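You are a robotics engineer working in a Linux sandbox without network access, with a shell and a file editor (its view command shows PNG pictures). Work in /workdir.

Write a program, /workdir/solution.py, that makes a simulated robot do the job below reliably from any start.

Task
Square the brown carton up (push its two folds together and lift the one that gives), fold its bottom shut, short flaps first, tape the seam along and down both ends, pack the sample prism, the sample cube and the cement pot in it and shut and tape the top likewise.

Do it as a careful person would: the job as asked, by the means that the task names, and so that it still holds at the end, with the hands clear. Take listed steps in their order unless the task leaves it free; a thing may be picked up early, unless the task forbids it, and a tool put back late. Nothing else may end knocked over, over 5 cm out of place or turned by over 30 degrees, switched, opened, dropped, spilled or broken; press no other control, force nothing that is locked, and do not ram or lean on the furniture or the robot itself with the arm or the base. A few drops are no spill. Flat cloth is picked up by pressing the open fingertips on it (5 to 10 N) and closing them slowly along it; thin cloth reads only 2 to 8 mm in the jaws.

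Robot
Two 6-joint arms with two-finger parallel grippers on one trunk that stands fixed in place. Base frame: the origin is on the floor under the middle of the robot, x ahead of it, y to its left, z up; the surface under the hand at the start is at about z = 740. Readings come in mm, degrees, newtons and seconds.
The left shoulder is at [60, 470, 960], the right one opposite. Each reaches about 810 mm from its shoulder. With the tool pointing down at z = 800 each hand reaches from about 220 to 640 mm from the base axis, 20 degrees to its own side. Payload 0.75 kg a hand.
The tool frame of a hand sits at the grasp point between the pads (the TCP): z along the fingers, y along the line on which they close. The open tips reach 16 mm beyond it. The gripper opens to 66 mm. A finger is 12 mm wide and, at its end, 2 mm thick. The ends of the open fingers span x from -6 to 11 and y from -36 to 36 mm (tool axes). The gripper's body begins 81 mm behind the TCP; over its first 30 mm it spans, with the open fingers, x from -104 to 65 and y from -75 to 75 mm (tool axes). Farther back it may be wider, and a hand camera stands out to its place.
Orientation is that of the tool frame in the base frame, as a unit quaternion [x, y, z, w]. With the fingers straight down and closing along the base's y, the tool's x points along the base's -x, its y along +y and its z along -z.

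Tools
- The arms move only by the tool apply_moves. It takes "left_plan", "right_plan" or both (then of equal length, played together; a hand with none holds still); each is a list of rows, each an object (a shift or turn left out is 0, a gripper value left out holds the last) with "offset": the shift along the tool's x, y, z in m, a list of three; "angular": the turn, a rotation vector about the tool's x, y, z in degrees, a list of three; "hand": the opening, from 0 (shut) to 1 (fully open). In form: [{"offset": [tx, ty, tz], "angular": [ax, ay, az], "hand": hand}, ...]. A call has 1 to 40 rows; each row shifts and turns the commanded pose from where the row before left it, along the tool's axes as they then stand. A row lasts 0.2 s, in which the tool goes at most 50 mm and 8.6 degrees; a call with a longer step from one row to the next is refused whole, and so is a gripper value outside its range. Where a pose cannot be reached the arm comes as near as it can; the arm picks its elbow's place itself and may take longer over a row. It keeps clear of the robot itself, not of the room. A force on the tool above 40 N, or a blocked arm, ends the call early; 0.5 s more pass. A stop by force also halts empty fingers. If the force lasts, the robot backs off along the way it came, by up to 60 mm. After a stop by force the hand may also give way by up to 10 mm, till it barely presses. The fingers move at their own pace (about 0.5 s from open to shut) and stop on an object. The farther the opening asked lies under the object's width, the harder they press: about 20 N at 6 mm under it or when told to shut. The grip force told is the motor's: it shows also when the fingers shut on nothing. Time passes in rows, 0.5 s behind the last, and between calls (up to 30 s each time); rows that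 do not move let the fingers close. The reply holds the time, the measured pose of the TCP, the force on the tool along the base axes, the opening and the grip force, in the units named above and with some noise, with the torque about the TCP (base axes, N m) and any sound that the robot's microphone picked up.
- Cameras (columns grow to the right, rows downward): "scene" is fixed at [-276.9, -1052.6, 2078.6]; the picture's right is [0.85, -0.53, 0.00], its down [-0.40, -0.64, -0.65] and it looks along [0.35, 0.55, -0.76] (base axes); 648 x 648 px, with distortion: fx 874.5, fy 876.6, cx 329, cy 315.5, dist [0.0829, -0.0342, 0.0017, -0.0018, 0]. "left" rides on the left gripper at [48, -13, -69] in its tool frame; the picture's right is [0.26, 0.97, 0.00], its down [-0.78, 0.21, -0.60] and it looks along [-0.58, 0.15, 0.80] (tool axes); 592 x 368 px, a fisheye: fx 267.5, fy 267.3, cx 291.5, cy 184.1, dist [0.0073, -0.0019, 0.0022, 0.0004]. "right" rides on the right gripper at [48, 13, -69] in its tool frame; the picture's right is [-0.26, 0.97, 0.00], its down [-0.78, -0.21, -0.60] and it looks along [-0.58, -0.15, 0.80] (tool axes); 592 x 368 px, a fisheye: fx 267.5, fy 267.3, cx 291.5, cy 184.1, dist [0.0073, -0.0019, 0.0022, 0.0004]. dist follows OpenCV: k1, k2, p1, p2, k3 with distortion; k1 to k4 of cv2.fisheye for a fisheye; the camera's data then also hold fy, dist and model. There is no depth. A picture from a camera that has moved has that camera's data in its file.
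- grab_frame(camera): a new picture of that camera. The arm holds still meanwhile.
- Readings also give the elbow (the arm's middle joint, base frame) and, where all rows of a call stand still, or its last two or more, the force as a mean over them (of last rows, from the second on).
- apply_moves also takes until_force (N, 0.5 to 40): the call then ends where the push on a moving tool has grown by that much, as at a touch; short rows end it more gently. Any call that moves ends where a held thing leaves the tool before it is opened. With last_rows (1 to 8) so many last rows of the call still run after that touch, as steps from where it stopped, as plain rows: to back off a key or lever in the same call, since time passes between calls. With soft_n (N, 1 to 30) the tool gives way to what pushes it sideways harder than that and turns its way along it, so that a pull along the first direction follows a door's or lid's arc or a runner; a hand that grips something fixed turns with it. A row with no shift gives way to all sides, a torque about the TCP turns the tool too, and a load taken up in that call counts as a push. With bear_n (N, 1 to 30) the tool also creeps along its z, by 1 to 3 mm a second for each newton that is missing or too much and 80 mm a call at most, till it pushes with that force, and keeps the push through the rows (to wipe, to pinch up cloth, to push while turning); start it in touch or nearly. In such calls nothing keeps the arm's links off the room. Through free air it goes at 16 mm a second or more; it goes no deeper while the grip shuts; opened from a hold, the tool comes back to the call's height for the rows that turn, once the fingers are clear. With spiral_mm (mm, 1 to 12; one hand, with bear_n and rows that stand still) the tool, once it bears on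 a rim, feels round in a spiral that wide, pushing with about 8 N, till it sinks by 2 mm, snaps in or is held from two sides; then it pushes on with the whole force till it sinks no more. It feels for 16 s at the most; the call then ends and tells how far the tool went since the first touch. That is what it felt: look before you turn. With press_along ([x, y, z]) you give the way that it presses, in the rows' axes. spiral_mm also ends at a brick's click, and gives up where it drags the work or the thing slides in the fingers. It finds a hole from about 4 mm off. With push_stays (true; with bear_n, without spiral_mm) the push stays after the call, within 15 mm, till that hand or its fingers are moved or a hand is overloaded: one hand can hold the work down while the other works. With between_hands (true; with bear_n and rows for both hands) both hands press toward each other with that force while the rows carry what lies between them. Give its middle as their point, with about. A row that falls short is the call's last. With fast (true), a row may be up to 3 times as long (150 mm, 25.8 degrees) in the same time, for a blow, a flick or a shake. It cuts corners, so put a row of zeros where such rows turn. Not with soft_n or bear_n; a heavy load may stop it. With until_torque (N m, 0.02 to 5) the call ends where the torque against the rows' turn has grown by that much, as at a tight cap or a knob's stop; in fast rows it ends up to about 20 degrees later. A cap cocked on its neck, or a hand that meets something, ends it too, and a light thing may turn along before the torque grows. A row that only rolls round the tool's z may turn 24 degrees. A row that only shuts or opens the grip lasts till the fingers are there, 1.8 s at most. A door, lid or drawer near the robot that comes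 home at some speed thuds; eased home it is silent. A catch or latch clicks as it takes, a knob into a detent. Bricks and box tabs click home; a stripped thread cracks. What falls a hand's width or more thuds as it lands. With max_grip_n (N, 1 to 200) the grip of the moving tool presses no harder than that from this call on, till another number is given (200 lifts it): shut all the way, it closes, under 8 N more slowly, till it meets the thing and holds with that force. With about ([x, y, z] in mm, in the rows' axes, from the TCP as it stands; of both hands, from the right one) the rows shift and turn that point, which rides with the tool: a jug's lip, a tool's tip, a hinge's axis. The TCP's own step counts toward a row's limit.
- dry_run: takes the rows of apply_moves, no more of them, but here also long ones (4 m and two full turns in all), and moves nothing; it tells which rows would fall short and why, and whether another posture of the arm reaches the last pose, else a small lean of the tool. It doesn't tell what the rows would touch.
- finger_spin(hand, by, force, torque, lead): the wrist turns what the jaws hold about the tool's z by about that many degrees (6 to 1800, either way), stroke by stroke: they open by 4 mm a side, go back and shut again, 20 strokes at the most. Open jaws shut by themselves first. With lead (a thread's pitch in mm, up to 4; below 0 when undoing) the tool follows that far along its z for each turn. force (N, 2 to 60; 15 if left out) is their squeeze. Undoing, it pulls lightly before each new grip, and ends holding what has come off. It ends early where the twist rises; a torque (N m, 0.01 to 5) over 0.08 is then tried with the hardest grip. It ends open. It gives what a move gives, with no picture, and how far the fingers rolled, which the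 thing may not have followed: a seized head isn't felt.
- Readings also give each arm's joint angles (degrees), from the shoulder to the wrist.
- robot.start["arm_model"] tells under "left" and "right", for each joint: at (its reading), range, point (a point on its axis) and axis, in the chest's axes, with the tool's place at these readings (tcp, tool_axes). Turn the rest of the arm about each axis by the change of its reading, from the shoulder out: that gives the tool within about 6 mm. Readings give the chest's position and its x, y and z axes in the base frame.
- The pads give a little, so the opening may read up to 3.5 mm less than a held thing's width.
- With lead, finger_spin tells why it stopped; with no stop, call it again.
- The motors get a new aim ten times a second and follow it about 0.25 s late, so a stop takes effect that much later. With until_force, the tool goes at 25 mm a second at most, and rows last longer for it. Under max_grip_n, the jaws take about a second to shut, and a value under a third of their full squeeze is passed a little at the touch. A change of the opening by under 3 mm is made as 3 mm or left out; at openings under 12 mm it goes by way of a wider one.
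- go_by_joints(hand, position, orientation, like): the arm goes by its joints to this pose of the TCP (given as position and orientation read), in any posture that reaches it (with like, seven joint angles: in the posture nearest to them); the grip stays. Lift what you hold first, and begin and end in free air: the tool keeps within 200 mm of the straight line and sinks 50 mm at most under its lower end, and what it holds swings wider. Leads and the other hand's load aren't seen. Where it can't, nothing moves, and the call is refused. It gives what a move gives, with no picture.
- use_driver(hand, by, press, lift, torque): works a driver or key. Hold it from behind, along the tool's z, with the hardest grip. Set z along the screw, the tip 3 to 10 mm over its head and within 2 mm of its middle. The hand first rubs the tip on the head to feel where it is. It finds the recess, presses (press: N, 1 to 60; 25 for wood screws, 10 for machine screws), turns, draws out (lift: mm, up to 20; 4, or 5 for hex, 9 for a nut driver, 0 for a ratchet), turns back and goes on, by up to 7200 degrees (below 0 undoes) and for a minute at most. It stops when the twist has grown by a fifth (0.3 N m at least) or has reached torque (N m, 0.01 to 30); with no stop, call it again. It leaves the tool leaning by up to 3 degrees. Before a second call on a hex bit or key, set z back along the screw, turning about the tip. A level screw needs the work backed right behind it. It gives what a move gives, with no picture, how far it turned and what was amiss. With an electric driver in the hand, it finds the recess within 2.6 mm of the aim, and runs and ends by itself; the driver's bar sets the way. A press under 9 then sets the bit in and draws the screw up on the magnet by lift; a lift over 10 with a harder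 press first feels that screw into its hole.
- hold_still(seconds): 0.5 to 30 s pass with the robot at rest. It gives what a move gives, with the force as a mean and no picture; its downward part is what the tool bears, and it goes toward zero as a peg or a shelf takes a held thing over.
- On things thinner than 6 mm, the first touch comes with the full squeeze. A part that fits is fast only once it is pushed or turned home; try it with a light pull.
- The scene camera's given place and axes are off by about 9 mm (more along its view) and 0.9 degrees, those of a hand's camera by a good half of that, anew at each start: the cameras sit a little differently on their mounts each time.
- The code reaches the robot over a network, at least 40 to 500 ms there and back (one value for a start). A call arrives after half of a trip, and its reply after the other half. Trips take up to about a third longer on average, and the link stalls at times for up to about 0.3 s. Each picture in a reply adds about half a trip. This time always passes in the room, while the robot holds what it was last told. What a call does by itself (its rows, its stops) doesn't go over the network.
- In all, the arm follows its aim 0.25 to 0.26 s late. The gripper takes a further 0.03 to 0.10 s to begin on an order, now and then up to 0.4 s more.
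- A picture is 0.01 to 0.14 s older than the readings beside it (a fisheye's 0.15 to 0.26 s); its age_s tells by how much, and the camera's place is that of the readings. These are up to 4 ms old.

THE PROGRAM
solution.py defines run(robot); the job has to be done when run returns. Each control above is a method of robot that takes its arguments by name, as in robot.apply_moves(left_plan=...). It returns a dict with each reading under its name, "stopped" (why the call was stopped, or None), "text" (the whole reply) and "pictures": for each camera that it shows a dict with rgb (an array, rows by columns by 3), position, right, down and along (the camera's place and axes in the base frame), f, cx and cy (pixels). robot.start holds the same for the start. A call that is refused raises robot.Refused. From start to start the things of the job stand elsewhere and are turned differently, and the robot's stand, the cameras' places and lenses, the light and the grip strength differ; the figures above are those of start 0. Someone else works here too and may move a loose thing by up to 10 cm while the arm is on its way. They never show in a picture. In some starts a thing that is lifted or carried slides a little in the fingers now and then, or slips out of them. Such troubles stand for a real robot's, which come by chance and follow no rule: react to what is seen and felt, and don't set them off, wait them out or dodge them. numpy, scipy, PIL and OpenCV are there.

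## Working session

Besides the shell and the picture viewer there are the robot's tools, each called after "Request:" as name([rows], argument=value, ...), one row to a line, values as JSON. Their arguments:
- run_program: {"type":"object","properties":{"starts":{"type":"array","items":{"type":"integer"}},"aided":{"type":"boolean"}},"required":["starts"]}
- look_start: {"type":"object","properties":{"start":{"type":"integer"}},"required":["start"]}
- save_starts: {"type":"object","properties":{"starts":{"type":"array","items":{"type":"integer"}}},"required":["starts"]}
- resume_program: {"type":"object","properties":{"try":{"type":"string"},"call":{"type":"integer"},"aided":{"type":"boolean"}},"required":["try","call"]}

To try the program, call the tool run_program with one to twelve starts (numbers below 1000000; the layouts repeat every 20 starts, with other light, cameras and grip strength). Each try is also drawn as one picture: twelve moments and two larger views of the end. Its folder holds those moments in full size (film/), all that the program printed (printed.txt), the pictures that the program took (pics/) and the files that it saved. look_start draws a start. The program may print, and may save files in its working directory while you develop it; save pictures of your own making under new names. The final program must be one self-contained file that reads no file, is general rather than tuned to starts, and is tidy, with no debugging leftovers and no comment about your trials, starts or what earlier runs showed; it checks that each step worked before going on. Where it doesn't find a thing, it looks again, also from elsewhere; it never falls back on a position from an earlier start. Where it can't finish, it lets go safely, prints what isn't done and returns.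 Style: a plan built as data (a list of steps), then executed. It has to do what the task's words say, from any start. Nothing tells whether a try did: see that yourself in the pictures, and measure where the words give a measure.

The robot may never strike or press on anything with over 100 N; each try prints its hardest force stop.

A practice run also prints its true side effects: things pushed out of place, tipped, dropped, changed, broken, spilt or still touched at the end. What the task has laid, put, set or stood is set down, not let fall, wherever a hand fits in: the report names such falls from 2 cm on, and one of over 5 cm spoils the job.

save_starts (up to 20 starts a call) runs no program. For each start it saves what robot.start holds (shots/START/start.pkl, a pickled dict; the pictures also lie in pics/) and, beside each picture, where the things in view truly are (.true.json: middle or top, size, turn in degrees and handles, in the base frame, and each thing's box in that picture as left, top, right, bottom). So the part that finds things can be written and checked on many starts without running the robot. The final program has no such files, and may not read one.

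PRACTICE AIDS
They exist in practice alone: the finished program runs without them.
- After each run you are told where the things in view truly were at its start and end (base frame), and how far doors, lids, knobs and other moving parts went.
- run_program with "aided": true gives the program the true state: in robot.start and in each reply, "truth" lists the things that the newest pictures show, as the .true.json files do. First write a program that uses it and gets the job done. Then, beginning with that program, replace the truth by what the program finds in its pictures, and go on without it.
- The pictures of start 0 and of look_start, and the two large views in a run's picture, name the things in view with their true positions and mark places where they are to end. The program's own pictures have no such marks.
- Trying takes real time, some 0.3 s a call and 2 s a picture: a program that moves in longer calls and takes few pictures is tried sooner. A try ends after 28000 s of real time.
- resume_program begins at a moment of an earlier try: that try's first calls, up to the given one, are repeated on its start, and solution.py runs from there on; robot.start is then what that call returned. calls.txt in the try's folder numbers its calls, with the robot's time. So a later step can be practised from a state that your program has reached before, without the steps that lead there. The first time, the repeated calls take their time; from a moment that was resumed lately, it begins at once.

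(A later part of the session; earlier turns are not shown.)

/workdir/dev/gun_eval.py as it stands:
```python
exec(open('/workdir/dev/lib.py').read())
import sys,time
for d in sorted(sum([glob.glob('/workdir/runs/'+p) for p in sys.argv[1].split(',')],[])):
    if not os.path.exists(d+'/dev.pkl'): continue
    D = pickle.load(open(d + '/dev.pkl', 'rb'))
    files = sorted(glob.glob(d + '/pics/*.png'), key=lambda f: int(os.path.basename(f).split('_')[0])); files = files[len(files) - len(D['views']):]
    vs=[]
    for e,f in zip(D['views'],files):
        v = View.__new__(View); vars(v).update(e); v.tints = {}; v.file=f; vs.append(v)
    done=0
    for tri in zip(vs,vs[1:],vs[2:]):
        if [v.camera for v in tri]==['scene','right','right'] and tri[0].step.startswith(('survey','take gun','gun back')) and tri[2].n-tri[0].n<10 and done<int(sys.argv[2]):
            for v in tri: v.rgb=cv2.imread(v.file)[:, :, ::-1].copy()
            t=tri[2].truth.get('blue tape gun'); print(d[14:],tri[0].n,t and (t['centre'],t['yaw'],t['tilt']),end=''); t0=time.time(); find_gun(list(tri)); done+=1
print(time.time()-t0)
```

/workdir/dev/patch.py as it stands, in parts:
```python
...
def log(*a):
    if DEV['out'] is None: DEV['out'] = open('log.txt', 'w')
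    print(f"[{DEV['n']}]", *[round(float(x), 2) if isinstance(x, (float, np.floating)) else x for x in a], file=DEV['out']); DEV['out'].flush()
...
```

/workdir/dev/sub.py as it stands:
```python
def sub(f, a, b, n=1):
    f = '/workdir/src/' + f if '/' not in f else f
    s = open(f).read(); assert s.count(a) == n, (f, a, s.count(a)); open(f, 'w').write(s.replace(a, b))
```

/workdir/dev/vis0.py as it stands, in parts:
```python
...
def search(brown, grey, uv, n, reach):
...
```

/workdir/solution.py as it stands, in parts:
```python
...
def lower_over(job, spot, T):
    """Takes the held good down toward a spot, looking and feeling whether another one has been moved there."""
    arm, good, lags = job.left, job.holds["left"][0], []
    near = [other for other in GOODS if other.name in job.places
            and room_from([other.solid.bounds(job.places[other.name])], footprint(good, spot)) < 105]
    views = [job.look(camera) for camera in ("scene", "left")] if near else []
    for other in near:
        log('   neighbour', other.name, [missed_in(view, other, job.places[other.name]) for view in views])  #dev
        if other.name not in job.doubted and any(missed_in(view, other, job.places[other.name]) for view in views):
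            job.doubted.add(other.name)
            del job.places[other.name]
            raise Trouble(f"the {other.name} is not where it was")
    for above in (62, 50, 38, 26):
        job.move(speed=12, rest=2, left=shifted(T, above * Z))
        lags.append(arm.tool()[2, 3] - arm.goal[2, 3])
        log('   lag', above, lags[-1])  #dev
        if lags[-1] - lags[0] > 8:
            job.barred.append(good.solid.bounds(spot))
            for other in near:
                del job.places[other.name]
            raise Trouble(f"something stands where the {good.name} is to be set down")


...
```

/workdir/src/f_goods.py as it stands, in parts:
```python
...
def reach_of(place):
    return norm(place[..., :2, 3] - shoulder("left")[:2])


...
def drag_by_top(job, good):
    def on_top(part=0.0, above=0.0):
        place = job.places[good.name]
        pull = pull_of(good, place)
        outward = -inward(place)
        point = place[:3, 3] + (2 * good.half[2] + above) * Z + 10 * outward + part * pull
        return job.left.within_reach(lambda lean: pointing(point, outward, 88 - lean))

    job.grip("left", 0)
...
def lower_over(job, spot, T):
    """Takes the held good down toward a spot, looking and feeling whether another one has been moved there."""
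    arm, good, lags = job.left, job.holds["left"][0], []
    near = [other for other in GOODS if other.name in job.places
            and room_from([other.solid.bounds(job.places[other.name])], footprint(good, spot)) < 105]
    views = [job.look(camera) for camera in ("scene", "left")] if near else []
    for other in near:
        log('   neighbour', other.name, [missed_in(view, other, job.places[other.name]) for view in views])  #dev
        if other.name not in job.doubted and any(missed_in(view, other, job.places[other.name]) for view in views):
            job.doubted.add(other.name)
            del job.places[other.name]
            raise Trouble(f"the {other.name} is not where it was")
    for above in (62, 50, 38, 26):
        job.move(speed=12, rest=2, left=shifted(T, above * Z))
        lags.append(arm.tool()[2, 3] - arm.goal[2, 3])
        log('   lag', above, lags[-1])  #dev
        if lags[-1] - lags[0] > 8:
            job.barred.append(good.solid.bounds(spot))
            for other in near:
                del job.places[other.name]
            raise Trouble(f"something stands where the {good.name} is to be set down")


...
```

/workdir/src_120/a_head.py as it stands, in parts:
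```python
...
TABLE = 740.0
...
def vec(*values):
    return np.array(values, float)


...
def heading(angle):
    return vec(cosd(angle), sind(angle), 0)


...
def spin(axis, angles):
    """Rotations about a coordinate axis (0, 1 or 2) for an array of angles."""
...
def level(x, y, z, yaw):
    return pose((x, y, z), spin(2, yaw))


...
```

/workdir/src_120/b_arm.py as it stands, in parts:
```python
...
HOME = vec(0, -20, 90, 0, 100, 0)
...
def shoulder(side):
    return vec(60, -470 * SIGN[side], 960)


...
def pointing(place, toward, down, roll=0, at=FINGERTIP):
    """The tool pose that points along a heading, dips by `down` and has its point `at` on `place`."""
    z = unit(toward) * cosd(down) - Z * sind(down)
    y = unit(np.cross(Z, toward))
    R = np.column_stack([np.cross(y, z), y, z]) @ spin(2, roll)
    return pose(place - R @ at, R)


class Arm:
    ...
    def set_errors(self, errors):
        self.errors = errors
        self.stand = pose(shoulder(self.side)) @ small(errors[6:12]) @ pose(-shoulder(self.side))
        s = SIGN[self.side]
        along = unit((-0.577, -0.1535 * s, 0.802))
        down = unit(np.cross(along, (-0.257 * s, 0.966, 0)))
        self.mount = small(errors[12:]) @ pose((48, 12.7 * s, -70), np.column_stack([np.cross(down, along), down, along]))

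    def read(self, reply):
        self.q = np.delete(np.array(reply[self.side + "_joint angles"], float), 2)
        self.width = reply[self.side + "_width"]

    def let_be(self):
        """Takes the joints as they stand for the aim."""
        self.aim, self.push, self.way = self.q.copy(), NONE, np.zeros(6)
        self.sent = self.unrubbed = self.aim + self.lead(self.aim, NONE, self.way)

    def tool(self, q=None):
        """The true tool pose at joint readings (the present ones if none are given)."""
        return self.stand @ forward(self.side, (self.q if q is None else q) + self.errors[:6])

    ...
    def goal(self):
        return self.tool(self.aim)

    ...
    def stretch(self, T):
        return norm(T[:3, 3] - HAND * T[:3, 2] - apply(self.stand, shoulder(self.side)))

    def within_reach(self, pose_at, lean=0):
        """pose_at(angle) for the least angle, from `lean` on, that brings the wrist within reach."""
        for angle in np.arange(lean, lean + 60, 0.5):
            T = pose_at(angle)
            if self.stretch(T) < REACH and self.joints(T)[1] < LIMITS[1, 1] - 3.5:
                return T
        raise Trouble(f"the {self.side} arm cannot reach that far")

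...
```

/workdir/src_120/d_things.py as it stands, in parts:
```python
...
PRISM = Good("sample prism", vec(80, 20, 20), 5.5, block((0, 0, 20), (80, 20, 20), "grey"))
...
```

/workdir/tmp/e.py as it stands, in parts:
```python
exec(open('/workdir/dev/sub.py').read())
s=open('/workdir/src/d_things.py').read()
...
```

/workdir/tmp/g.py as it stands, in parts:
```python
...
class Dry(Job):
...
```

```bash
cd /workdir; cat > tmp/ed.py <<'EOF'
exec(open('/workdir/dev/sub.py').read())
F='src/f_goods.py'
sub(F,'''        return job.left.within_reach(lambda lean: pointing(point, outward, 88 - lean))
''','''        askew = spin(2, SKEW * (reach_of(place) > 715)) @ outward      # keeps the wrist from lying straight
        return job.left.within_reach(lambda lean: pointing(point, askew, 88 - lean))
''')
EOF
python3 tmp/ed.py; sed 's/^for seed in eval.*//' dev/goods_stress.py > tmp/g.py; cat >> tmp/g.py <<'EOF'
def one(r, b, seed):
    s=11; job = Dry(NoRobot); job.n = 0; job.thick = {}; job.rng = rng = np.random.default_rng(seed); job.acts = []; job.shoves = 0; job.lost = {}
    for a in job.arms.values():
        a.set_errors(rng.uniform(-1, 1, 18) * vec(2, 1, 1, 6, 2, 2, 4, 4, 4, .5, .5, .5, 5, 3, 7, .5, .5, .3)); a.q = HOME.copy(); a.let_be()
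    job.margin=18; job.edges=(260,344)
    job.places={PRISM.name: level(*(shoulder('left')+r*heading(b))[:2],TABLE,50)}
    try: drag_by_top(job,PRISM); return 1
    except Trouble as e: return 0
for SKEW in (0,15,-15,25,-25):
    print(SKEW,[(r,sum(one(r,b,k) for k in range(3) for b in (-40,-22))) for r in (700,716,730,745,760,775,790)],flush=True)
EOF
grep -n "^def spin" -A6 src/a_head.py; timeout 550 python3 tmp/g.py x
```

```text
77:def spin(axis, angles):
78-    """Rotations about a coordinate axis (0, 1 or 2) for an array of angles."""
79-    c, s = cosd(angles), sind(angles)
80-    i, j = (axis + 1) % 3, (axis + 2) % 3
81-    R = np.zeros(np.shape(angles) + (3, 3))
82-    R[..., axis, axis] = 1
83-    R[..., i, i], R[..., j, j], R[..., i, j], R[..., j, i] = c, c, -s, s
0 [(700, 6), (716, 6), (730, 6), (745, 2), (760, 0), (775, 0), (790, 0)]
15 [(700, 6), (716, 6), (730, 6), (745, 0), (760, 0), (775, 0), (790, 0)]
-15 [(700, 6), (716, 6), (730, 6), (745, 0), (760, 0), (775, 0), (790, 0)]
25 [(700, 6), (716, 6), (730, 0), (745, 0), (760, 0), (775, 0), (790, 0)]
-25 [(700, 6), (716, 6), (730, 0), (745, 0), (760, 0), (775, 0), (790, 0)]
```

```bash
cd /workdir; python3 - <<'EOF'
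s=open('tmp/g.py').read()
s=s.replace("except Trouble as e: return 0","except Trouble as e: print('   ',r,b,e,np.round(job.left.q)); return 0").replace("(0,15,-15,25,-25)","(0,12)").replace("(700,716,730,745,760,775,790)","(738,745,760)").replace("range(3) for b","range(2) for b")
open('tmp/g.py','w').write(s)
EOF
timeout 550 python3 tmp/g.py x
```

```text
    745 -40 the left arm cannot reach that far [  0. -20.  90.   0. 100.   0.]
    745 -22 the left arm cannot reach that far [  0. -20.  90.   0. 100.   0.]
    760 -40 the left arm cannot reach that far [  0. -20.  90.   0. 100.   0.]
    760 -22 the left arm cannot reach that far [  0. -20.  90.   0. 100.   0.]
    760 -40 the left arm cannot reach that far [  0. -20.  90.   0. 100.   0.]
    760 -22 the left arm cannot reach that far [  0. -20.  90.   0. 100.   0.]
0 [(738, 4), (745, 2), (760, 0)]
    738 -40 the left arm cannot reach that far [  0. -20.  90.   0. 100.   0.]
    738 -22 the left arm cannot reach that far [  0. -20.  90.   0. 100.   0.]
    745 -40 the left arm cannot reach that far [  0. -20.  90.   0. 100.   0.]
    745 -22 the left arm cannot reach that far [  0. -20.  90.   0. 100.   0.]
    745 -40 the left arm cannot reach that far [  0. -20.  90.   0. 100.   0.]
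    745 -22 the left arm cannot reach that far [  0. -20.  90.   0. 100.   0.]
    760 -40 the left arm cannot reach that far [  0. -20.  90.   0. 100.   0.]
    760 -22 the left arm cannot reach that far [  0. -20.  90.   0. 100.   0.]
    760 -40 the left arm cannot reach that far [  0. -20.  90.   0. 100.   0.]
    760 -22 the left arm cannot reach that far [  0. -20.  90.   0. 100.   0.]
12 [(738, 2), (745, 0), (760, 0)]
```

```bash
cd /workdir; cat > tmp/ed.py <<'EOF'
exec(open('/workdir/dev/sub.py').read())
F='src/f_goods.py'
sub(F,'''        askew = spin(2, SKEW * (reach_of(place) > 715)) @ outward      # keeps the wrist from lying straight
        return job.left.within_reach(lambda lean: pointing(point, askew, 88 - lean))
''','''        return job.left.within_reach(lambda lean: pointing(point, outward, 88 - lean))
''')
EOF
python3 tmp/ed.py; dev/build until "open"; cat dev/build | head -40
```

```text
#!/usr/bin/env python3
"""build [final] [from TRY[:START] STEP] [until STEP] [extra FILE]"""
import sys, glob, os, pickle, re
os.chdir('/workdir'); a = sys.argv[1:]
src = ''.join(open(f).read() for f in sorted(glob.glob('src/[a-z]_*.py')))
if 'final' in a: src = ''.join(l for l in src.splitlines(True) if not l.rstrip().endswith('#dev'))
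else:
    src += open('dev/patch.py').read()
    if 'extra' in a: src += open('dev/' + a[a.index('extra') + 1]).read()
    if 'from' in a:
        t, step = a[a.index('from') + 1:][:2]; t = t.split(':')
        d = glob.glob(f'runs/{int(t[0]):03d}_start{t[1] if len(t) > 1 else "*"}')[0]
        s = [s for s in pickle.load(open(d + '/dev.pkl', 'rb'))['states'] if s[0].startswith(step.split('#')[0])][int((step + '#-1').split('#')[1])]
        name = a[a.index('as') + 1] if 'as' in a else s[0]
        src += f'RESUME = {(name, s[1], s[2])!r}\n'; print(d, 'call', s[1], s[0])
    if 'upset' in a: src += 'UPSET = True\n'
    if 'until' in a: src += f"UNTIL = [s.name for s in PLAN if s.name.startswith({a[a.index('until') + 1]!r})][0]\n"
compile(src, 'solution.py', 'exec'); open('solution.py', 'w').write(src)
```

Request:
run_program(starts=[99,79,81,91], aided=true)

```text
start 99: the program ran to its end; ended at 412 s after 291 calls; force stops 0; side effects: none; picture: runs/121_start99/film.png
truly, at the start (base frame, mm): sample prism middle [418.0, -19.0, 760.0], turned 159.0 degrees; brown carton inside top [474.0, -206.0, 828.0], turned -92.0 degrees; sample cube middle [592.0, 47.0, 765.0], turned 9.0 degrees; cement pot middle [469.0, 83.0, 763.0], turned -14.0 degrees; brown carton back bottom flap middle [420.0, -374.0, 752.0], turned to 0.0 degrees (shut 90.0, open 0.0); brown carton right bottom flap middle [423.0, -409.0, 745.0], turned to -0.0 degrees (shut 90.0, open 0.0); brown carton left bottom flap middle [430.0, -169.0, 749.0], turned to 0.0 degrees (shut 90.0, open 0.0); brown carton back wall middle [519.0, -377.0, 752.0], turned to 178.0 degrees (shut 90.0, open 0.0); brown carton right wall middle [518.0, -412.0, 745.0], turned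 to 2.0 degrees (shut 90.0, open 0.0); brown carton front bottom flap middle [425.0, -204.0, 742.0], turned to 0.0 degrees (shut 90.0, open 0.0); brown carton left wall middle [525.0, -172.0, 749.0], turned to 2.0 degrees (shut 90.0, open 0.0); brown carton back top flap middle [618.0, -380.0, 752.0], turned to 0.0 degrees (shut 90.0, open 0.0); brown carton right top flap middle [613.0, -415.0, 745.0], turned to -0.0 degrees (shut 90.0, open 0.0); brown carton front top flap middle [623.0, -210.0, 742.0], turned to 0.0 degrees (shut 90.0, open 0.0); brown carton left top flap middle [620.0, -175.0, 749.0], turned to 0.0 degrees (shut 90.0, open 0.0); blue tape gun middle [426.0, -657.0, 769.0], turned 5.0 degrees
truly, at the end (base frame, mm): brown carton middle [524.0, -207.0, 742.0], turned -92.0 degrees; sample prism middle [498.0, 207.0, 760.0], turned 164.0 degrees; brown carton inside top [474.0, -206.0, 828.0], turned -92.0 degrees; sample cube middle [274.0, 239.0, 765.0], turned -47.0 degrees; cement pot middle [449.0, 127.0, 763.0], turned 54.0 degrees; brown carton back bottom flap middle [420.0, -374.0, 752.0], turned to 0.0 degrees (shut 90.0, open 0.0); brown carton right bottom flap middle [423.0, -409.0, 745.0], turned to -0.0 degrees (shut 90.0, open 0.0)
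truly, parts that move: brown carton back bottom flap turns from 90 (shut) to 0 (open) degrees: 0 at the start, 0 to 0 on the way, 0 at the end; brown carton right bottom flap turns from 90 (shut) to 0 (open) degrees: -0 at the start, -0 to -0 on the way, -0 at the end; brown carton left bottom flap turns from 90 (shut) to 0 (open) degrees: 0 at the start, 0 to 0 on the way, 0 at the end; brown carton back wall turns from 90 (shut) to 0 (open) degrees: 178 at the start, 178 to 178 on the way, 178 at the end; brown carton right wall turns from 90 (shut) to 0 (open) degrees: 2 at the start, 2 to 2 on the way, 2 at the end; brown carton front bottom flap turns from 90 (shut) to 0 (open) degrees: 0 at the start, 0 to 0 on the way, 0 at the end; brown carton left wall turns from 90 (shut) to 0 (open) degrees: 2 at the start, 2 to 2 on the way, 2 at the end; brown carton back top flap turns from 90 (shut) to 0 (open) degrees: 0 at the start, 0 to 0 on the way, 0 at the end

start 79: the program ran to its end; ended at 456 s after 340 calls; force stops 0; side effects: none; picture: runs/121_start79/film.png
truly, at the start (base frame, mm): sample prism middle [418.0, -19.0, 760.0], turned 159.0 degrees; brown carton inside top [474.0, -206.0, 828.0], turned -92.0 degrees; sample cube middle [592.0, 47.0, 765.0], turned 9.0 degrees; cement pot middle [469.0, 83.0, 763.0], turned -14.0 degrees; brown carton front bottom flap middle [425.0, -204.0, 742.0], turned to 0.0 degrees (shut 90.0, open 0.0); brown carton left bottom flap middle [430.0, -169.0, 749.0], turned to 0.0 degrees (shut 90.0, open 0.0); brown carton back bottom flap middle [420.0, -374.0, 752.0], turned to 0.0 degrees (shut 90.0, open 0.0); brown carton right bottom flap middle [423.0, -409.0, 745.0], turned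 to -0.0 degrees (shut 90.0, open 0.0); brown carton left wall middle [525.0, -172.0, 749.0], turned to 2.0 degrees (shut 90.0, open 0.0); brown carton back wall middle [519.0, -377.0, 752.0], turned to 178.0 degrees (shut 90.0, open 0.0); brown carton right wall middle [518.0, -412.0, 745.0], turned to 2.0 degrees (shut 90.0, open 0.0); brown carton left top flap middle [620.0, -175.0, 749.0], turned to 0.0 degrees (shut 90.0, open 0.0); brown carton front top flap middle [623.0, -210.0, 742.0], turned to 0.0 degrees (shut 90.0, open 0.0); brown carton back top flap middle [618.0, -380.0, 752.0], turned to 0.0 degrees (shut 90.0, open 0.0)
truly, at the end (base frame, mm): brown carton middle [524.0, -207.0, 742.0], turned -92.0 degrees; sample prism middle [464.0, 214.0, 760.0], turned 148.0 degrees; brown carton inside top [474.0, -206.0, 828.0], turned -92.0 degrees; sample cube middle [602.0, 213.0, 765.0], turned -24.0 degrees; cement pot middle [450.0, 126.0, 763.0], turned -36.0 degrees; brown carton right wall middle [518.0, -412.0, 745.0], turned to 2.0 degrees (shut 90.0, open 0.0); brown carton back wall middle [519.0, -377.0, 752.0], turned to 178.0 degrees (shut 90.0, open 0.0); brown carton right top flap middle [613.0, -415.0, 745.0], turned to -0.0 degrees (shut 90.0, open 0.0); brown carton back top flap middle [618.0, -380.0, 752.0], turned to 0.0 degrees (shut 90.0, open 0.0); brown carton right bottom flap middle [423.0, -409.0, 745.0], turned to -0.0 degrees (shut 90.0, open 0.0); brown carton back bottom flap middle [420.0, -374.0, 752.0], turned to 0.0 degrees (shut 90.0, open 0.0); blue tape gun middle [426.0, -657.0, 769.0], turned 5.0 degrees; brown carton front top flap middle [623.0, -210.0, 742.0], turned to 0.0 degrees (shut 90.0, open 0.0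); brown carton front bottom flap middle [425.0, -204.0, 742.0], turned to 0.0 degrees (shut 90.0, open 0.0); brown carton left wall middle [525.0, -172.0, 749.0], turned to 2.0 degrees (shut 90.0, open 0.0); brown carton left top flap middle [620.0, -175.0, 749.0], turned to 0.0 degrees (shut 90.0, open 0.0)
truly, parts that move: brown carton front bottom flap turns from 90 (shut) to 0 (open) degrees: 0 at the start, 0 to 0 on the way, 0 at the end; brown carton left bottom flap turns from 90 (shut) to 0 (open) degrees: 0 at the start, 0 to 0 on the way, 0 at the end; brown carton back bottom flap turns from 90 (shut) to 0 (open) degrees: 0 at the start, 0 to 0 on the way, 0 at the end; brown carton right bottom flap turns from 90 (shut) to 0 (open) degrees: -0 at the start, -0 to -0 on the way, -0 at the end; brown carton left wall turns from 90 (shut) to 0 (open) degrees: 2 at the start, 2 to 2 on the way, 2 at the end; brown carton back wall turns from 90 (shut) to 0 (open) degrees: 178 at the start, 178 to 178 on the way, 178 at the end; brown carton right wall turns from 90 (shut) to 0 (open) degrees: 2 at the start, 2 to 2 on the way, 2 at the end; brown carton left top flap turns from 90 (shut) to 0 (open) degrees: 0 at the start, 0 to 0 on the way, 0 at the end
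make room: the cement pot is no longer under the hand

start 81: the program ran to its end; ended at 389 s after 227 calls; force stops 0; side effects: none; picture: runs/121_start81/film.png
truly, at the start (base frame, mm): brown carton middle [403.0, -170.0, 742.0], turned -65.0 degrees; sample prism middle [548.0, 182.0, 760.0], turned 73.0 degrees; brown carton inside top [358.0, -191.0, 828.0], turned -65.0 degrees; sample cube middle [441.0, 40.0, 765.0], turned 98.0 degrees; cement pot middle [378.0, 191.0, 763.0], turned 21.0 degrees; brown carton front bottom flap middle [313.0, -212.0, 742.0], turned to 0.0 degrees (shut 90.0, open 0.0); brown carton left bottom flap middle [302.0, -178.0, 749.0], turned to 0.0 degrees (shut 90.0, open 0.0); brown carton left wall middle [388.0, -138.0, 749.0], turned to 2.0 degrees (shut 90.0, open 0.0); brown carton back bottom flap middle [384.0, -366.0, 752.0], turned to 0.0 degrees (shut 90.0, open 0.0); brown carton back wall middle [474.0, -324.0, 752.0], turned to 178.0 degrees (shut 90.0, open 0.0); brown carton right bottom flap middle [403.0, -396.0, 745.0], turned to -0.0 degrees (shut 90.0, open 0.0); brown carton right wall middle [489.0, -356.0, 745.0], turned to 2.0 degrees (shut 90.0, open 0.0); brown carton left top flap middle [474.0, -98.0, 749.0], turned to 0.0 degrees (shut 90.0, open 0.0); brown carton front top flap middle [493.0, -129.0, 742.0], turned to 0.0 degrees (shut 90.0, open 0.0); brown carton back top flap middle [564.0, -283.0, 752.0], turned to 0.0 degrees (shut 90.0, open 0.0); brown carton right top flap middle [575.0, -316.0, 745.0], turned to -0.0 degrees (shut 90.0, open 0.0)
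truly, at the end (base frame, mm): brown carton middle [403.0, -170.0, 742.0], turned -65.0 degrees; sample prism middle [503.0, 210.0, 760.0], turned 74.0 degrees; brown carton inside top [358.0, -191.0, 828.0], turned -65.0 degrees; sample cube middle [574.0, 156.0, 765.0], turned 150.0 degrees; cement pot middle [378.0, 264.0, 763.0], turned -1.0 degrees; brown carton back bottom flap middle [384.0, -366.0, 752.0], turned to 0.0 degrees (shut 90.0, open 0.0); brown carton right bottom flap middle [403.0, -396.0, 745.0], turned to -0.0 degrees (shut 90.0, open 0.0)
truly, parts that move: brown carton front bottom flap turns from 90 (shut) to 0 (open) degrees: 0 at the start, 0 to 0 on the way, 0 at the end; brown carton left bottom flap turns from 90 (shut) to 0 (open) degrees: 0 at the start, 0 to 0 on the way, 0 at the end; brown carton left wall turns from 90 (shut) to 0 (open) degrees: 2 at the start, 2 to 2 on the way, 2 at the end; brown carton back bottom flap turns from 90 (shut) to 0 (open) degrees: 0 at the start, 0 to 0 on the way, 0 at the end; brown carton back wall turns from 90 (shut) to 0 (open) degrees: 178 at the start, 178 to 178 on the way, 178 at the end; brown carton right bottom flap turns from 90 (shut) to 0 (open) degrees: -0 at the start, -0 to -0 on the way, -0 at the end; brown carton right wall turns from 90 (shut) to 0 (open) degrees: 2 at the start, 2 to 2 on the way, 2 at the end; brown carton left top flap turns from 90 (shut) to 0 (open) degrees: 0 at the start, 0 to 0 on the way, 0 at the end

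start 91: the program ran to its end; ended at 317 s after 224 calls; force stops 0; side effects: none; picture: runs/121_start91/film.png
truly, at the start (base frame, mm): brown carton middle [428.0, -152.0, 742.0], turned -99.0 degrees; sample prism middle [659.0, 99.0, 760.0], turned 51.0 degrees; brown carton inside top [379.0, -144.0, 828.0], turned -99.0 degrees; sample cube middle [403.0, 93.0, 765.0], turned 10.0 degrees; cement pot middle [538.0, 189.0, 763.0], turned 44.0 degrees; brown carton left bottom flap middle [340.0, -102.0, 749.0], turned to 0.0 degrees (shut 90.0, open 0.0); brown carton left wall middle [434.0, -117.0, 749.0], turned to 2.0 degrees (shut 90.0, open 0.0); brown carton front bottom flap middle [330.0, -136.0, 742.0], turned to 0.0 degrees (shut 90.0, open 0.0); brown carton back bottom flap middle [304.0, -304.0, 752.0], turned to 0.0 degrees (shut 90.0, open 0.0); brown carton back wall middle [402.0, -320.0, 752.0], turned to 178.0 degrees (shut 90.0, open 0.0); brown carton right bottom flap middle [303.0, -340.0, 745.0], turned to -0.0 degrees (shut 90.0, open 0.0); brown carton left top flap middle [527.0, -132.0, 749.0], turned to 0.0 degrees (shut 90.0, open 0.0); brown carton right wall middle [396.0, -354.0, 745.0], turned to 2.0 degrees (shut 90.0, open 0.0); brown carton front top flap middle [526.0, -167.0, 742.0], turned to 0.0 degrees (shut 90.0, open 0.0); brown carton back top flap middle [500.0, -335.0, 752.0], turned to 0.0 degrees (shut 90.0, open 0.0); brown carton right top flap middle [490.0, -369.0, 745.0], turned to -0.0 degrees (shut 90.0, open 0.0)
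truly, at the end (base frame, mm): brown carton middle [428.0, -152.0, 742.0], turned -99.0 degrees; sample prism middle [485.0, 207.0, 760.0], turned 52.0 degrees; brown carton inside top [379.0, -144.0, 828.0], turned -99.0 degrees; sample cube middle [537.0, 126.0, 765.0], turned 56.0 degrees; cement pot middle [609.0, 278.0, 763.0], turned 35.0 degrees; blue tape gun middle [431.0, -580.0, 769.0], turned 10.0 degrees; brown carton right bottom flap middle [303.0, -340.0, 745.0], turned to -0.0 degrees (shut 90.0, open 0.0); brown carton right wall middle [396.0, -354.0, 745.0], turned to 2.0 degrees (shut 90.0, open 0.0)
truly, parts that move: brown carton left bottom flap turns from 90 (shut) to 0 (open) degrees: 0 at the start, 0 to 0 on the way, 0 at the end; brown carton left wall turns from 90 (shut) to 0 (open) degrees: 2 at the start, 2 to 2 on the way, 2 at the end; brown carton front bottom flap turns from 90 (shut) to 0 (open) degrees: 0 at the start, 0 to 0 on the way, 0 at the end; brown carton back bottom flap turns from 90 (shut) to 0 (open) degrees: 0 at the start, 0 to 0 on the way, 0 at the end; brown carton back wall turns from 90 (shut) to 0 (open) degrees: 178 at the start, 178 to 178 on the way, 178 at the end; brown carton right bottom flap turns from 90 (shut) to 0 (open) degrees: -0 at the start, -0 to -0 on the way, -0 at the end; brown carton left top flap turns from 90 (shut) to 0 (open) degrees: 0 at the start, 0 to 0 on the way, 0 at the end; brown carton right wall turns from 90 (shut) to 0 (open) degrees: 2 at the start, 2 to 2 on the way, 2 at the end
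```

```bash
cd /workdir; cat runs/121_*/log.txt | grep " lag \|neighbour" | awk '{printf "%s ", $0; if ($2=="lag" && $3==26) print ""}' | sed 's/\[[0-9]*\]//g; s/  */ /g; s/lag [0-9]* //g; s/neighbour//g; s/False/F/g' | cut -c1-160; cat dev/patch.py | grep -n "RESUME\|UPSET\|def restore" -A3 | head -60; grep "^\[2[01][0-9]\]\|^\[19" runs/120_start99/log.txt | cut -c1-160
```

```text
  sample prism [F, np.F_]  sample cube [np.F_, np.F_] 4.48 0.98 1.51 2.07 
  cement pot [F, np.F_]  sample cube [F, np.F_] 6.41 1.69 1.36 2.04 
  sample prism [F, np.F_] -8.45 -6.36 -6.36 -4.75 
  sample prism [np.F_, np.F_] 1.09 1.06 1.33 1.95 
  sample prism [np.F_, np.F_] -24.38 -32.64 -25.36 -20.65 
 2.47 -0.12 -0.08 0.58 
  sample prism [np.F_, np.F_] 11.3 3.89 2.91 2.42 
  sample prism [F, np.F_]  sample cube [F, np.F_] 4.76 0.99 2.53 1.68 
  cement pot [F, F]  sample cube [F, np.F_] 2.45 1.94 2.24 2.26 
  sample prism [F, np.F_] 2.94 0.99 0.54 0.33 
38:def restore(job, st):
39-    vars(job).update(st['job']); job.carton = job.carton and Carton(*job.carton); job.turning = job.turning and Carton(*job.turning); job.holds = {s: ({x.name: x for x in GOODS}.get(g, g), H) for s, (g, H) in job.holds.items()}; DEV['n'] = st['n']; DEV['truth'] = st['truth']
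40-    if np.shape(job.seat) == (4, 4): job.seat = SEAT
41-    for s, a in job.arms.items(): vars(a).update(st['arms'][s])
--
47:    if 'RESUME' in globals() and not DEV.get('resumed'):
48:        if step.name != RESUME[0]: return True
49:        DEV['resumed'] = True; restore(job, pickle.loads(RESUME[2]))
50:        if globals().get('UPSET'): regroup(job)
51-    if DEV.get('stopped'): return True
52-    DEV['step'] = step.name; mark(job, step.name); log('=====', step.name, 'clock', int(DEV['clock']), 'cpu', int(_time.process_time()))
53-    if step.name == globals().get('UNTIL'): DEV['stopped'] = True; return True
[193]   seen sample cube [521.04 100.48] 8.83 (76, 0.71) | true cent [524.0, 99.0, 765.0] yaw 10.0 tilt 0
[198]   seen sample prism [352.34  62.6 ] 158.62 (76, 0.96) | true cent [359.0, 61.0, 760.0] yaw 159.0 tilt 0
[203]   seen sample prism [351.51  62.51] 158.95 (65, 0.82) | true cent [359.0, 61.0, 760.0] yaw 159.0 tilt 0
[210]   held sample prism [346.52  72.12 837.07] width 39.6 | true cent [353.0, 72.0, 836.0] yaw 158.0 tilt 0
[210]   aside sample prism [460. 220.] -32.01
[215]   ! {'left hand out of reach, approached as far as the arm can': "row 1 (row 1: the arm can't take that pose from this posture; short by 0.0 mm and 5.0 de
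[216] TROUBLE left hand out of reach, approached as far as the arm can: row 1 (row 1: the arm can't take that pose from this posture
[216] ===== make room clock 317 cpu 37
[217]   let go False [-504.03   42.19   60.46]
```

```bash
cd /workdir; grep -n -B12 -A8 "lag 62 -24" runs/121_*/log.txt | cut -c1-230;  grep -n -B6 -A6 "lag 62 -8\|lag 62 11" runs/121_*/log.txt | cut -c1-200
```

```text
runs/121_start81/log.txt-31-[168]   aside cement pot [370. 270.] -32.83
runs/121_start81/log.txt-32-[172]    neighbour sample prism [np.False_, np.False_]
runs/121_start81/log.txt-33-[173]    lag 62 1.09
runs/121_start81/log.txt-34-[174]    lag 50 1.06
runs/121_start81/log.txt-35-[175]    lag 38 1.33
runs/121_start81/log.txt-36-[176]    lag 26 1.95
runs/121_start81/log.txt-37-[188]   seen cement pot [370.27 269.1 ] -42.2 (57, 1.0) | true cent [378.0, 264.0, 763.0] yaw -1.0 tilt 0
runs/121_start81/log.txt-38-[193]   seen sample cube [435.33  44.15] 7.24 (68, 0.83) | true cent [441.0, 40.0, 765.0] yaw 98.0 tilt 0
runs/121_start81/log.txt-39-[199]   seen sample cube [435.98  44.58] 7.99 (63, 0.81) | true cent [441.0, 40.0, 765.0] yaw 98.0 tilt 0
runs/121_start81/log.txt-40-[206]   held sample cube [428.86  51.22 841.48] width 49.6 | true cent [434.0, 48.0, 841.0] yaw 98.0 tilt 0
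runs/121_start81/log.txt-41-[206]   aside sample cube [570. 160.] -31.29
runs/121_start81/log.txt-42-[210]    neighbour sample prism [np.False_, np.False_]
runs/121_start81/log.txt:43:[211]    lag 62 -24.38
runs/121_start81/log.txt-44-[212]    lag 50 -32.64
runs/121_start81/log.txt-45-[213]    lag 38 -25.36
runs/121_start81/log.txt-46-[214]    lag 26 -20.65
runs/121_start81/log.txt-47-[225]   seen sample cube [568.49 160.28] 59.11 (79, 0.94) | true cent [574.0, 156.0, 765.0] yaw 150.0 tilt 0
runs/121_start81/log.txt-48-[227] ===== open clock 389 cpu 44
runs/121_start81/log.txt-49-[227] end clock 389 cpu 44
runs/121_start79/log.txt-74-[300]   seen sample prism [458.87 218.88] 147.95 (79, 0.94) | true cent [464.0, 214.0, 760.0] yaw 148.0 tilt 0
runs/121_start79/log.txt-75-[305]   seen sample cube [521.56 103.59] 8.45 (56, 0.67) | true cent [524.0, 101.0, 765.0] yaw 10.0 tilt 0
runs/121_start79/log.txt-76-[311]   seen sample cube [521.88 104.57] 8.46 (49, 0.58) | true cent [524.0, 101.0, 765.0] yaw 10.0 tilt 0
runs/121_start79/log.txt-77-[318]   held sample cube [513.24 109.16 842.38] width 49.6 | true cent [517.0, 104.0, 842.0] yaw 9.0 tilt 0
runs/121_start79/log.txt-78-[318]   aside sample cube [600. 220.] -24.84
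runs/121_start79/log.txt-79-[322]    neighbour sample prism [False, np.False_]
runs/121_start79/log.txt:80:[323]    lag 62 -8.45
runs/121_start79/log.txt-81-[324]    lag 50 -6.36
runs/121_start79/log.txt-82-[325]    lag 38 -6.36
runs/121_start79/log.txt-83-[326]    lag 26 -4.75
runs/121_start79/log.txt-84-[338]   seen sample cube [598.38 218.79] -23.81 (56, 0.67) | true cent [602.0, 213.0, 765.0] yaw -24.0 tilt 0
runs/121_start79/log.txt-85-[340] ===== open clock 456 cpu 51
runs/121_start79/log.txt-86-[340] end clock 456 cpu 51
--
runs/121_start91/log.txt-36-[188]   seen sample prism [488.41 202.91] 51.46 (142, 0.93) | true cent [485.0, 207.0, 760.0] yaw 52.0 tilt 0
runs/121_start91/log.txt-37-[193]   seen sample cube [406.24  88.62] 8.64 (56, 0.7) | true cent [403.0, 93.0, 765.0] yaw 10.0 tilt 0
runs/121_start91/log.txt-38-[197]   seen sample cube [406.15  87.72] 9.09 (55, 0.71) | true cent [403.0, 93.0, 765.0] yaw 10.0 tilt 0
runs/121_start91/log.txt-39-[202]   held sample cube [400.44  96.85 841.8 ] width 49.8 | true cent [399.0, 101.0, 841.0] yaw 10.0 tilt 1
runs/121_start91/log.txt-40-[202]   aside sample cube [540. 120.] -36.1
runs/121_start91/log.txt-41-[206]    neighbour sample prism [np.False_, np.False_]
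runs/121_start91/log.txt:42:[207]    lag 62 11.3
runs/121_start91/log.txt-43-[208]    lag 50 3.89
runs/121_start91/log.txt-44-[209]    lag 38 2.91
runs/121_start91/log.txt-45-[210]    lag 26 2.42
runs/121_start91/log.txt-46-[222]   seen sample cube [540.31 119.68] 54.35 (69, 0.82) | true cent [537.0, 126.0, 765.0] yaw 56.0 tilt 0
runs/121_start91/log.txt-47-[224] ===== open clock 316 cpu 41
runs/121_start91/log.txt-48-[224] end clock 316 cpu 41
```

```bash
cd /workdir; python3 - <<'EOF'
import glob,re,numpy as np
R={}
for f in glob.glob('runs/1[012]*_start*/log.txt'):
    for l in open(f):
        m=re.search(r'held (\w+ \w+) \[\s*(\S+)\s+(\S+)\s+(\S+?)\s*\].*true cent \[(\S+), (\S+), (\S+)\]',l)
        if m:
            x,y,z=map(float,m.groups()[4:]); R.setdefault(m[1],[]).append((round(np.hypot(x-60,y-470)),round(z),f.split('/')[1]))
for k,v in R.items():
    v.sort(); print(k,len(v),[(a,b) for a,b,c in v[-28:]])
EOF
```

```text
sample cube 128 [(574, 843), (575, 839), (575, 840), (577, 841), (577, 843), (578, 841), (578, 849), (579, 841), (580, 840), (580, 840), (581, 839), (581, 840), (581, 841), (582, 837), (583, 841), (583, 842), (585, 842), (586, 842), (587, 840), (588, 851), (589, 841), (589, 841), (589, 843), (590, 842), (591, 849), (597, 839), (597, 844), (598, 852)]
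sample prism 103 [(500, 841), (501, 836), (501, 837), (501, 839), (502, 834), (502, 839), (503, 841), (504, 839), (505, 835), (505, 837), (505, 837), (505, 840), (506, 838), (506, 840), (508, 839), (511, 837), (512, 839), (512, 840), (514, 834), (514, 836), (514, 837), (515, 837), (515, 838), (515, 838), (516, 835), (516, 838), (517, 839), (547, 760)]
cement pot 121 [(544, 841), (546, 842), (546, 842), (548, 844), (552, 839), (552, 839), (552, 840), (553, 842), (555, 840), (559, 836), (559, 839), (559, 842), (562, 838), (562, 838), (562, 840), (572, 841), (572, 842), (573, 839), (573, 839), (574, 837), (577, 839), (577, 840), (586, 841), (587, 837), (587, 838), (597, 838), (599, 841), (625, 844)]
```

```bash
cd /workdir; sed -n '205,218p' runs/121_start81/calls.txt | cut -c1-260; sed -n 1,60p dev/patch.py | cut -c1-220
```

```text
205 353.6 s apply_moves
206 356.1 s apply_moves
207 359.5 s apply_moves
208 359.9 s grab_frame
209 361.4 s hold_still
210 361.8 s grab_frame
211 363.7 s apply_moves
212 365.2 s apply_moves
213 366.6 s apply_moves
214 368.2 s apply_moves
215 369.8 s apply_moves
216 371.3 s apply_moves
217 372.8 s apply_moves
218 374.6 s apply_moves


# ---- development only
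import pickle, traceback, time as _time
np.set_printoptions(precision=2, suppress=True, linewidth=220)
DEV = dict(n=0, truth={}, states=[], views=[], calls=[], out=None, clock=0)
def log(*a):
    if DEV['out'] is None: DEV['out'] = open('log.txt', 'w')
    print(f"[{DEV['n']}]", *[round(float(x), 2) if isinstance(x, (float, np.floating)) else x for x in a], file=DEV['out']); DEV['out'].flush()
def take_truth(reply):
    for t in reply.get('truth') or []: DEV['truth'][t['name'].replace('brown carton ', '')] = dict(t, time=DEV['n'])
def record(rig, control, r):
    DEV['n'] += 1; take_truth(r); DEV['clock'] = r.get('clock', DEV['clock'])
    extra = {k: str(v)[:130] for k, v in r.items() if k not in ('text', 'truth', 'pictures', 'clock', 'taken', 'arm_model', 'stops so far') and not k.startswith(('left_', 'right_', 'chest', 'stopped in')) and 'allow a tu
    if extra: log('  !', extra)
    DEV['last'] = {k: v for k, v in r.items() if k not in ('pictures', 'truth')} if 'left_width' in r else DEV.get('last')
def keep_view(rig, view):
    view.n = DEV['n']
    DEV['views'].append({k: v for k, v in vars(view).items() if k not in ('rgb', 'tints')} | dict(truth=dict(DEV['truth']), step=DEV.get('step'), tools={s: a.tool() for s, a in rig.arms.items()}))
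def true(name):
    t = DEV['truth'].get(name)
    return t and dict(t, age=DEV['n'] - t['time'])
def brief(name):
    t = true(name)
    return t and ' '.join(f'{k[:4]} {t[k]}' for k in ('centre', 'yaw', 'tilt', 'now') if k in t) + (f" OLD{t['age']}" if t['age'] else '')
def flaps(end):
    return [(lambda t: t and (str(int(t['now'])) + '?' * bool(t['age'])))(true(f'{w} {end} flap')) for w in ('front', 'right', 'back', 'left')]
def truth_place(name, place, found=None):
    log('  seen', name, place[:2, 3], yaw_of(place), found and (found.count, round(found.share, 2)), '| true', brief(name))
def truth_hold(job, good):
    T = job.left.tool() @ job.holds['left'][1]; log('  held', good.name, apply(T, good.half[2] * Z), 'width', job.left.width, '| true', brief(good.name))
def truth_carton(c, found=None, reach=None, hands=''):
    near = c.solid.frames[0 if c.stance != 'upright' else 2, :3, 3]; w = true('right wall')
    log('  carton', c.stance, c.base[:2, 3], yaw_of(c.base), 'shear', c.shear, np.round(c.upper).astype(int), found and (reach, ''.join(h[0] for h in hands), found.count, round(found.share, 2)), 'front wall', np.round(ne
def state_of(job):
    keep = {k: v for k, v in vars(job).items() if k not in ('robot', 'arms', 'left', 'right')}
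    return dict(job=dict(keep, carton=job.carton and tuple(job.carton), turning=job.turning and tuple(job.turning), holds={s: (getattr(g, 'name', g), H) for s, (g, H) in job.holds.items()}), arms={s: dict(vars(a)) for s,
def restore(job, st):
    vars(job).update(st['job']); job.carton = job.carton and Carton(*job.carton); job.turning = job.turning and Carton(*job.turning); job.holds = {s: ({x.name: x for x in GOODS}.get(g, g), H) for s, (g, H) in job.holds.i
    if np.shape(job.seat) == (4, 4): job.seat = SEAT
    for s, a in job.arms.items(): vars(a).update(st['arms'][s])
    if job.carton: job.margin = 18.0
def mark(job, name):
    DEV['states'].append((name, DEV['n'], pickle.dumps(state_of(job))))
def skip_step(job, number, step):
    DEV['job'] = job
    if 'RESUME' in globals() and not DEV.get('resumed'):
        if step.name != RESUME[0]: return True
        DEV['resumed'] = True; restore(job, pickle.loads(RESUME[2]))
        if globals().get('UPSET'): regroup(job)
    if DEV.get('stopped'): return True
    DEV['step'] = step.name; mark(job, step.name); log('=====', step.name, 'clock', int(DEV['clock']), 'cpu', int(_time.process_time()))
    if step.name == globals().get('UNTIL'): DEV['stopped'] = True; return True
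_run = run
def run(robot):
    take_truth(robot.start)
    try: _run(robot)
    except Exception:
        log(traceback.format_exc()); print(traceback.format_exc()[-400:])
    if 'job' in DEV: mark(DEV['job'], 'end')
```

```bash
cd /workdir; sed -n 1,20p src/b_arm.py; sed -n 141,173p src/b_arm.py; sed -n 215,274p src/b_arm.py
```

```text
# ---------------------------------------------------------------------------------------- arms

SIDES = ("left", "right")
SIGN = {"left": -1, "right": 1}
UPPER_ARM, UPPER_BEND, FOREARM, HAND = 305.9, 11.25, 300.0, 199.7
REACH = 594.0                                           # of the wrist, from the shoulder
LIMITS = np.array([[-175, 175], [-104, 70], [2, 178], [-175, 175], [-105, 126], [-175, 175]], float)
HOME = vec(0, -20, 90, 0, 100, 0)
STIFFNESS = np.radians([60, 240, 200, 60, 125, 22])     # N m a degree
SAG = vec(0, 0.18, 0.11, 0.68, 0.26, 2.0)               # degrees a N m of the arm's own weight
FRICTION = vec(0.12, 0.12, 0.15, 0.13, 0.14, 0.18)      # degrees
LOADED_FRICTION = vec(0, 0.097, 0.056, 0, 0.25, 0)      # degrees a N m
# Spread of an arm's errors: six joint zeros, its stand's pose, its camera's pose.
ERROR_SPREAD = vec(2, 2, 2, 5, 2, 2, 4, 4, 4, 0.5, 0.5, 0.5, 6, 4, 6, 0.5, 0.5, 0.5)
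FINGERTIP = vec(2.5, 0, 16)
# Balls (x, y, z, radius) that cover a finger, from its pad outward, and the rest of the hand.
FINGER_BALLS = np.array([(3, 2, 12, 7), (4, 5, 1, 9), (7, 9, -12, 12), (10, 14, -29, 16), (12, 22, -52, 21),
                         (-7, 8, -27, 13), (-12, 13, -50, 19)], float)
HAND_BALLS = np.array([(0, 52, -102, 25), (0, -52, -102, 25), (0, 0, -108, 32), (-80, 0, -102, 28),
                       (-45, 0, -125, 26), (48, 0, -88, 24), (0, 0, -152, 38), (0, 0, -200, 38)], float)
    def lead(self, q, push, way):
        """How far the command must lie beyond joint angles q to hold them and to push as asked."""
        T, elbow, wrist, axes = chain(self.side, q)
        pivots = np.array([shoulder(self.side)] * 2 + [elbow] + [wrist] * 3)

        def lever(point):
            return np.cross(axes, point - pivots) / 1000

        weight = -7.55 * lever(apply(T, (-10, 0, -112)))[:, 2] - 7.36 * lever((elbow + wrist) / 2)[:, 2] * (np.arange(6) < 3)
        torque = lever(apply(T, self.contact)) @ push + lever(apply(T, self.load[1]))[:, 2] * self.load[0]
        return torque / STIFFNESS - weight * SAG + 0.85 * way * (FRICTION + LOADED_FRICTION * np.abs(weight - torque))

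    def set_aim(self, q, push=NONE):
        unrubbed = q + self.lead(q, push, 0)
        self.way = np.clip(self.way + np.clip((unrubbed - self.unrubbed) / 0.3, -0.7, 0.7), -1, 1)
        self.aim, self.push, self.unrubbed, self.sent = q, push, unrubbed, q + self.lead(q, push, self.way)

    def row(self, q, push, opening):
        """Advances the aim and gives the row of apply_moves that does so."""
        before = forward(self.side, self.sent)
        self.set_aim(q, push)
        step = inv(before) @ forward(self.side, self.sent)
        row = {"offset": (step[:3, 3] / 1000).tolist(), "angular": rotvec(step).tolist()}
        return row if opening is None else dict(row, hand=float(opening))

    def compliance(self, direction):
        """Millimetres that the contact point yields for each newton along a direction."""
        give = self.lead(self.aim, direction, 0) - self.lead(self.aim, NONE, 0)
        return (apply(self.tool(self.aim + give), self.contact) - apply(self.goal, self.contact)) @ direction

    def finger_balls(self):
        half = FINGER_BALLS + (0, self.width / 2, 0, 0)
        return np.vstack([half, half * (1, -1, 1, 1)])
                arm.read(reply)
        self.heard += str(reply.get("heard") or "").replace(",", " ").split()
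        return reply

    def play(self, paths, openings=None, **options):
        """Runs rows of (joint angles, push) for one arm or both."""
        count = max(map(len, paths.values()))
        for first in range(0, count, 40):
            plans = {side + "_plan": [self.arms[side].row(*path[min(i, len(path) - 1)], (openings or {}).get(side))
                                      for i in range(first, min(count, first + 40))] for side, path in paths.items()}
            try:
                reply = self.call("apply_moves", **plans, **options)
                fault = reply["stopped"] or next((f"{key}: {reply[key]}" for key in reply if "out of reach" in key), None)
            except Trouble as refusal:
                fault = str(refusal)
            if fault:
                for side in paths:
                    self.relax(side)
                self.renew_pushes()
                raise Trouble(fault.split(";")[0])

    def relax(self, side):
        """Commands the arm to stay where it is, so that its command is known again."""
        self.arms[side].let_be()
        try:
            self.swing(side, self.arms[side].aim)
        except Trouble:
            self.arms[side].let_be()

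    def command(self, side):
        """Sends an arm by its joints to its aim."""
        sent = self.arms[side].sent
        T = forward(side, sent)
        return self.call("go_by_joints", hand=side, position=T[:3, 3].tolist(), like=np.insert(sent, 2, 0).tolist(),
                         orientation=Rotation.from_matrix(T[:3, :3]).as_quat().tolist())

    def renew_pushes(self):
        """A stop of one arm also ends the other's push; this brings it back."""
        for side, arm in self.arms.items():
            if arm.push.any():
                log('  renew', side, arm.tip, arm.push, DEV['last'][side + '_force'])  #dev
                with suppress(Trouble):
                    self.command(side)
                log('  renewed', side, arm.tip, DEV['last'][side + '_force'])  #dev

    def swing(self, side, q):
        arm = self.arms[side]
        before = dict(vars(arm))
        arm.set_aim(q)
        try:
            reply = self.command(side)
        except Trouble:
            log('   from', side, np.round(before['aim']), 'to', np.round(q), np.round(arm.goal[:3, 3]))  #dev
            vars(arm).update(before)
            raise
        if reply["stopped"] or np.abs(arm.q - q).max() > 12:
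            arm.let_be()
            self.renew_pushes()
            raise Trouble(reply["stopped"] or f"the {side} arm took another posture")
```

```bash
cd /workdir; cat > tmp/ed.py <<'EOF'
exec(open('/workdir/dev/sub.py').read())
F='src/f_goods.py'
sub(F,'''        lags.append(arm.tool()[2, 3] - arm.goal[2, 3])
        log('   lag', above, lags[-1])  #dev
        if lags[-1] - lags[0] > 8:
''','''        log('   lag', above, arm.tool()[2, 3] - arm.goal[2, 3], np.round(arm.q - arm.aim, 1), np.round(arm.sent, 1), arm.stretch(arm.goal))  #dev
        if above + 9 < arm.tool()[2, 3] - T[2, 3] < 57:
''')
sub(F,'''    arm, good, lags = job.left, job.holds["left"][0], []
''','''    arm, good = job.left, job.holds["left"][0]
''')
EOF
python3 tmp/ed.py; dev/build from 121:81 "make room#0" until open
```

```text
runs/121_start81 call 138 make room
```

Request:
resume_program(try="121_start81", call=138, aided=true)

```text
start 81: the program ran to its end; ended at 389 s after 88 calls; force stops 0; side effects: none; picture: runs/122_start81/film.png
truly, at the start (base frame, mm): brown carton middle [403.0, -170.0, 742.0], turned -65.0 degrees; sample prism middle [548.0, 182.0, 760.0], turned 73.0 degrees; brown carton inside top [358.0, -191.0, 828.0], turned -65.0 degrees; sample cube middle [441.0, 40.0, 765.0], turned 98.0 degrees; cement pot middle [378.0, 191.0, 763.0], turned 21.0 degrees; brown carton front bottom flap middle [313.0, -212.0, 742.0], turned to 0.0 degrees (shut 90.0, open 0.0); brown carton left bottom flap middle [302.0, -178.0, 749.0], turned to 0.0 degrees (shut 90.0, open 0.0); brown carton left wall middle [388.0, -138.0, 749.0], turned to 2.0 degrees (shut 90.0, open 0.0); brown carton back bottom flap middle [384.0, -366.0, 752.0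], turned to 0.0 degrees (shut 90.0, open 0.0); brown carton back wall middle [474.0, -324.0, 752.0], turned to 178.0 degrees (shut 90.0, open 0.0); brown carton right bottom flap middle [403.0, -396.0, 745.0], turned to -0.0 degrees (shut 90.0, open 0.0); brown carton right wall middle [489.0, -356.0, 745.0], turned to 2.0 degrees (shut 90.0, open 0.0); brown carton left top flap middle [474.0, -98.0, 749.0], turned to 0.0 degrees (shut 90.0, open 0.0); brown carton front top flap middle [493.0, -129.0, 742.0], turned to 0.0 degrees (shut 90.0, open 0.0); brown carton back top flap middle [564.0, -283.0, 752.0], turned to 0.0 degrees (shut 90.0, open 0.0); brown carton right top flap middle [575.0, -316.0, 745.0], turned to -0.0 degrees (shut 90.0, open 0.0)
truly, at the end (base frame, mm): brown carton middle [403.0, -170.0, 742.0], turned -65.0 degrees; sample prism middle [503.0, 209.0, 760.0], turned 74.0 degrees; brown carton inside top [358.0, -191.0, 828.0], turned -65.0 degrees; sample cube middle [576.0, 156.0, 765.0], turned 149.0 degrees; cement pot middle [380.0, 264.0, 763.0], turned -10.0 degrees; brown carton back bottom flap middle [384.0, -366.0, 752.0], turned to 0.0 degrees (shut 90.0, open 0.0); brown carton right bottom flap middle [403.0, -396.0, 745.0], turned to -0.0 degrees (shut 90.0, open 0.0)
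truly, parts that move: brown carton front bottom flap turns from 90 (shut) to 0 (open) degrees: 0 at the start, 0 to 0 on the way, 0 at the end; brown carton left bottom flap turns from 90 (shut) to 0 (open) degrees: 0 at the start, 0 to 0 on the way, 0 at the end; brown carton left wall turns from 90 (shut) to 0 (open) degrees: 2 at the start, 2 to 2 on the way, 2 at the end; brown carton back bottom flap turns from 90 (shut) to 0 (open) degrees: 0 at the start, 0 to 0 on the way, 0 at the end; brown carton back wall turns from 90 (shut) to 0 (open) degrees: 178 at the start, 178 to 178 on the way, 178 at the end; brown carton right bottom flap turns from 90 (shut) to 0 (open) degrees: -0 at the start, -0 to -0 on the way, -0 at the end; brown carton right wall turns from 90 (shut) to 0 (open) degrees: 2 at the start, 2 to 2 on the way, 2 at the end; brown carton left top flap turns from 90 (shut) to 0 (open) degrees: 0 at the start, 0 to 0 on the way, 0 at the end
```

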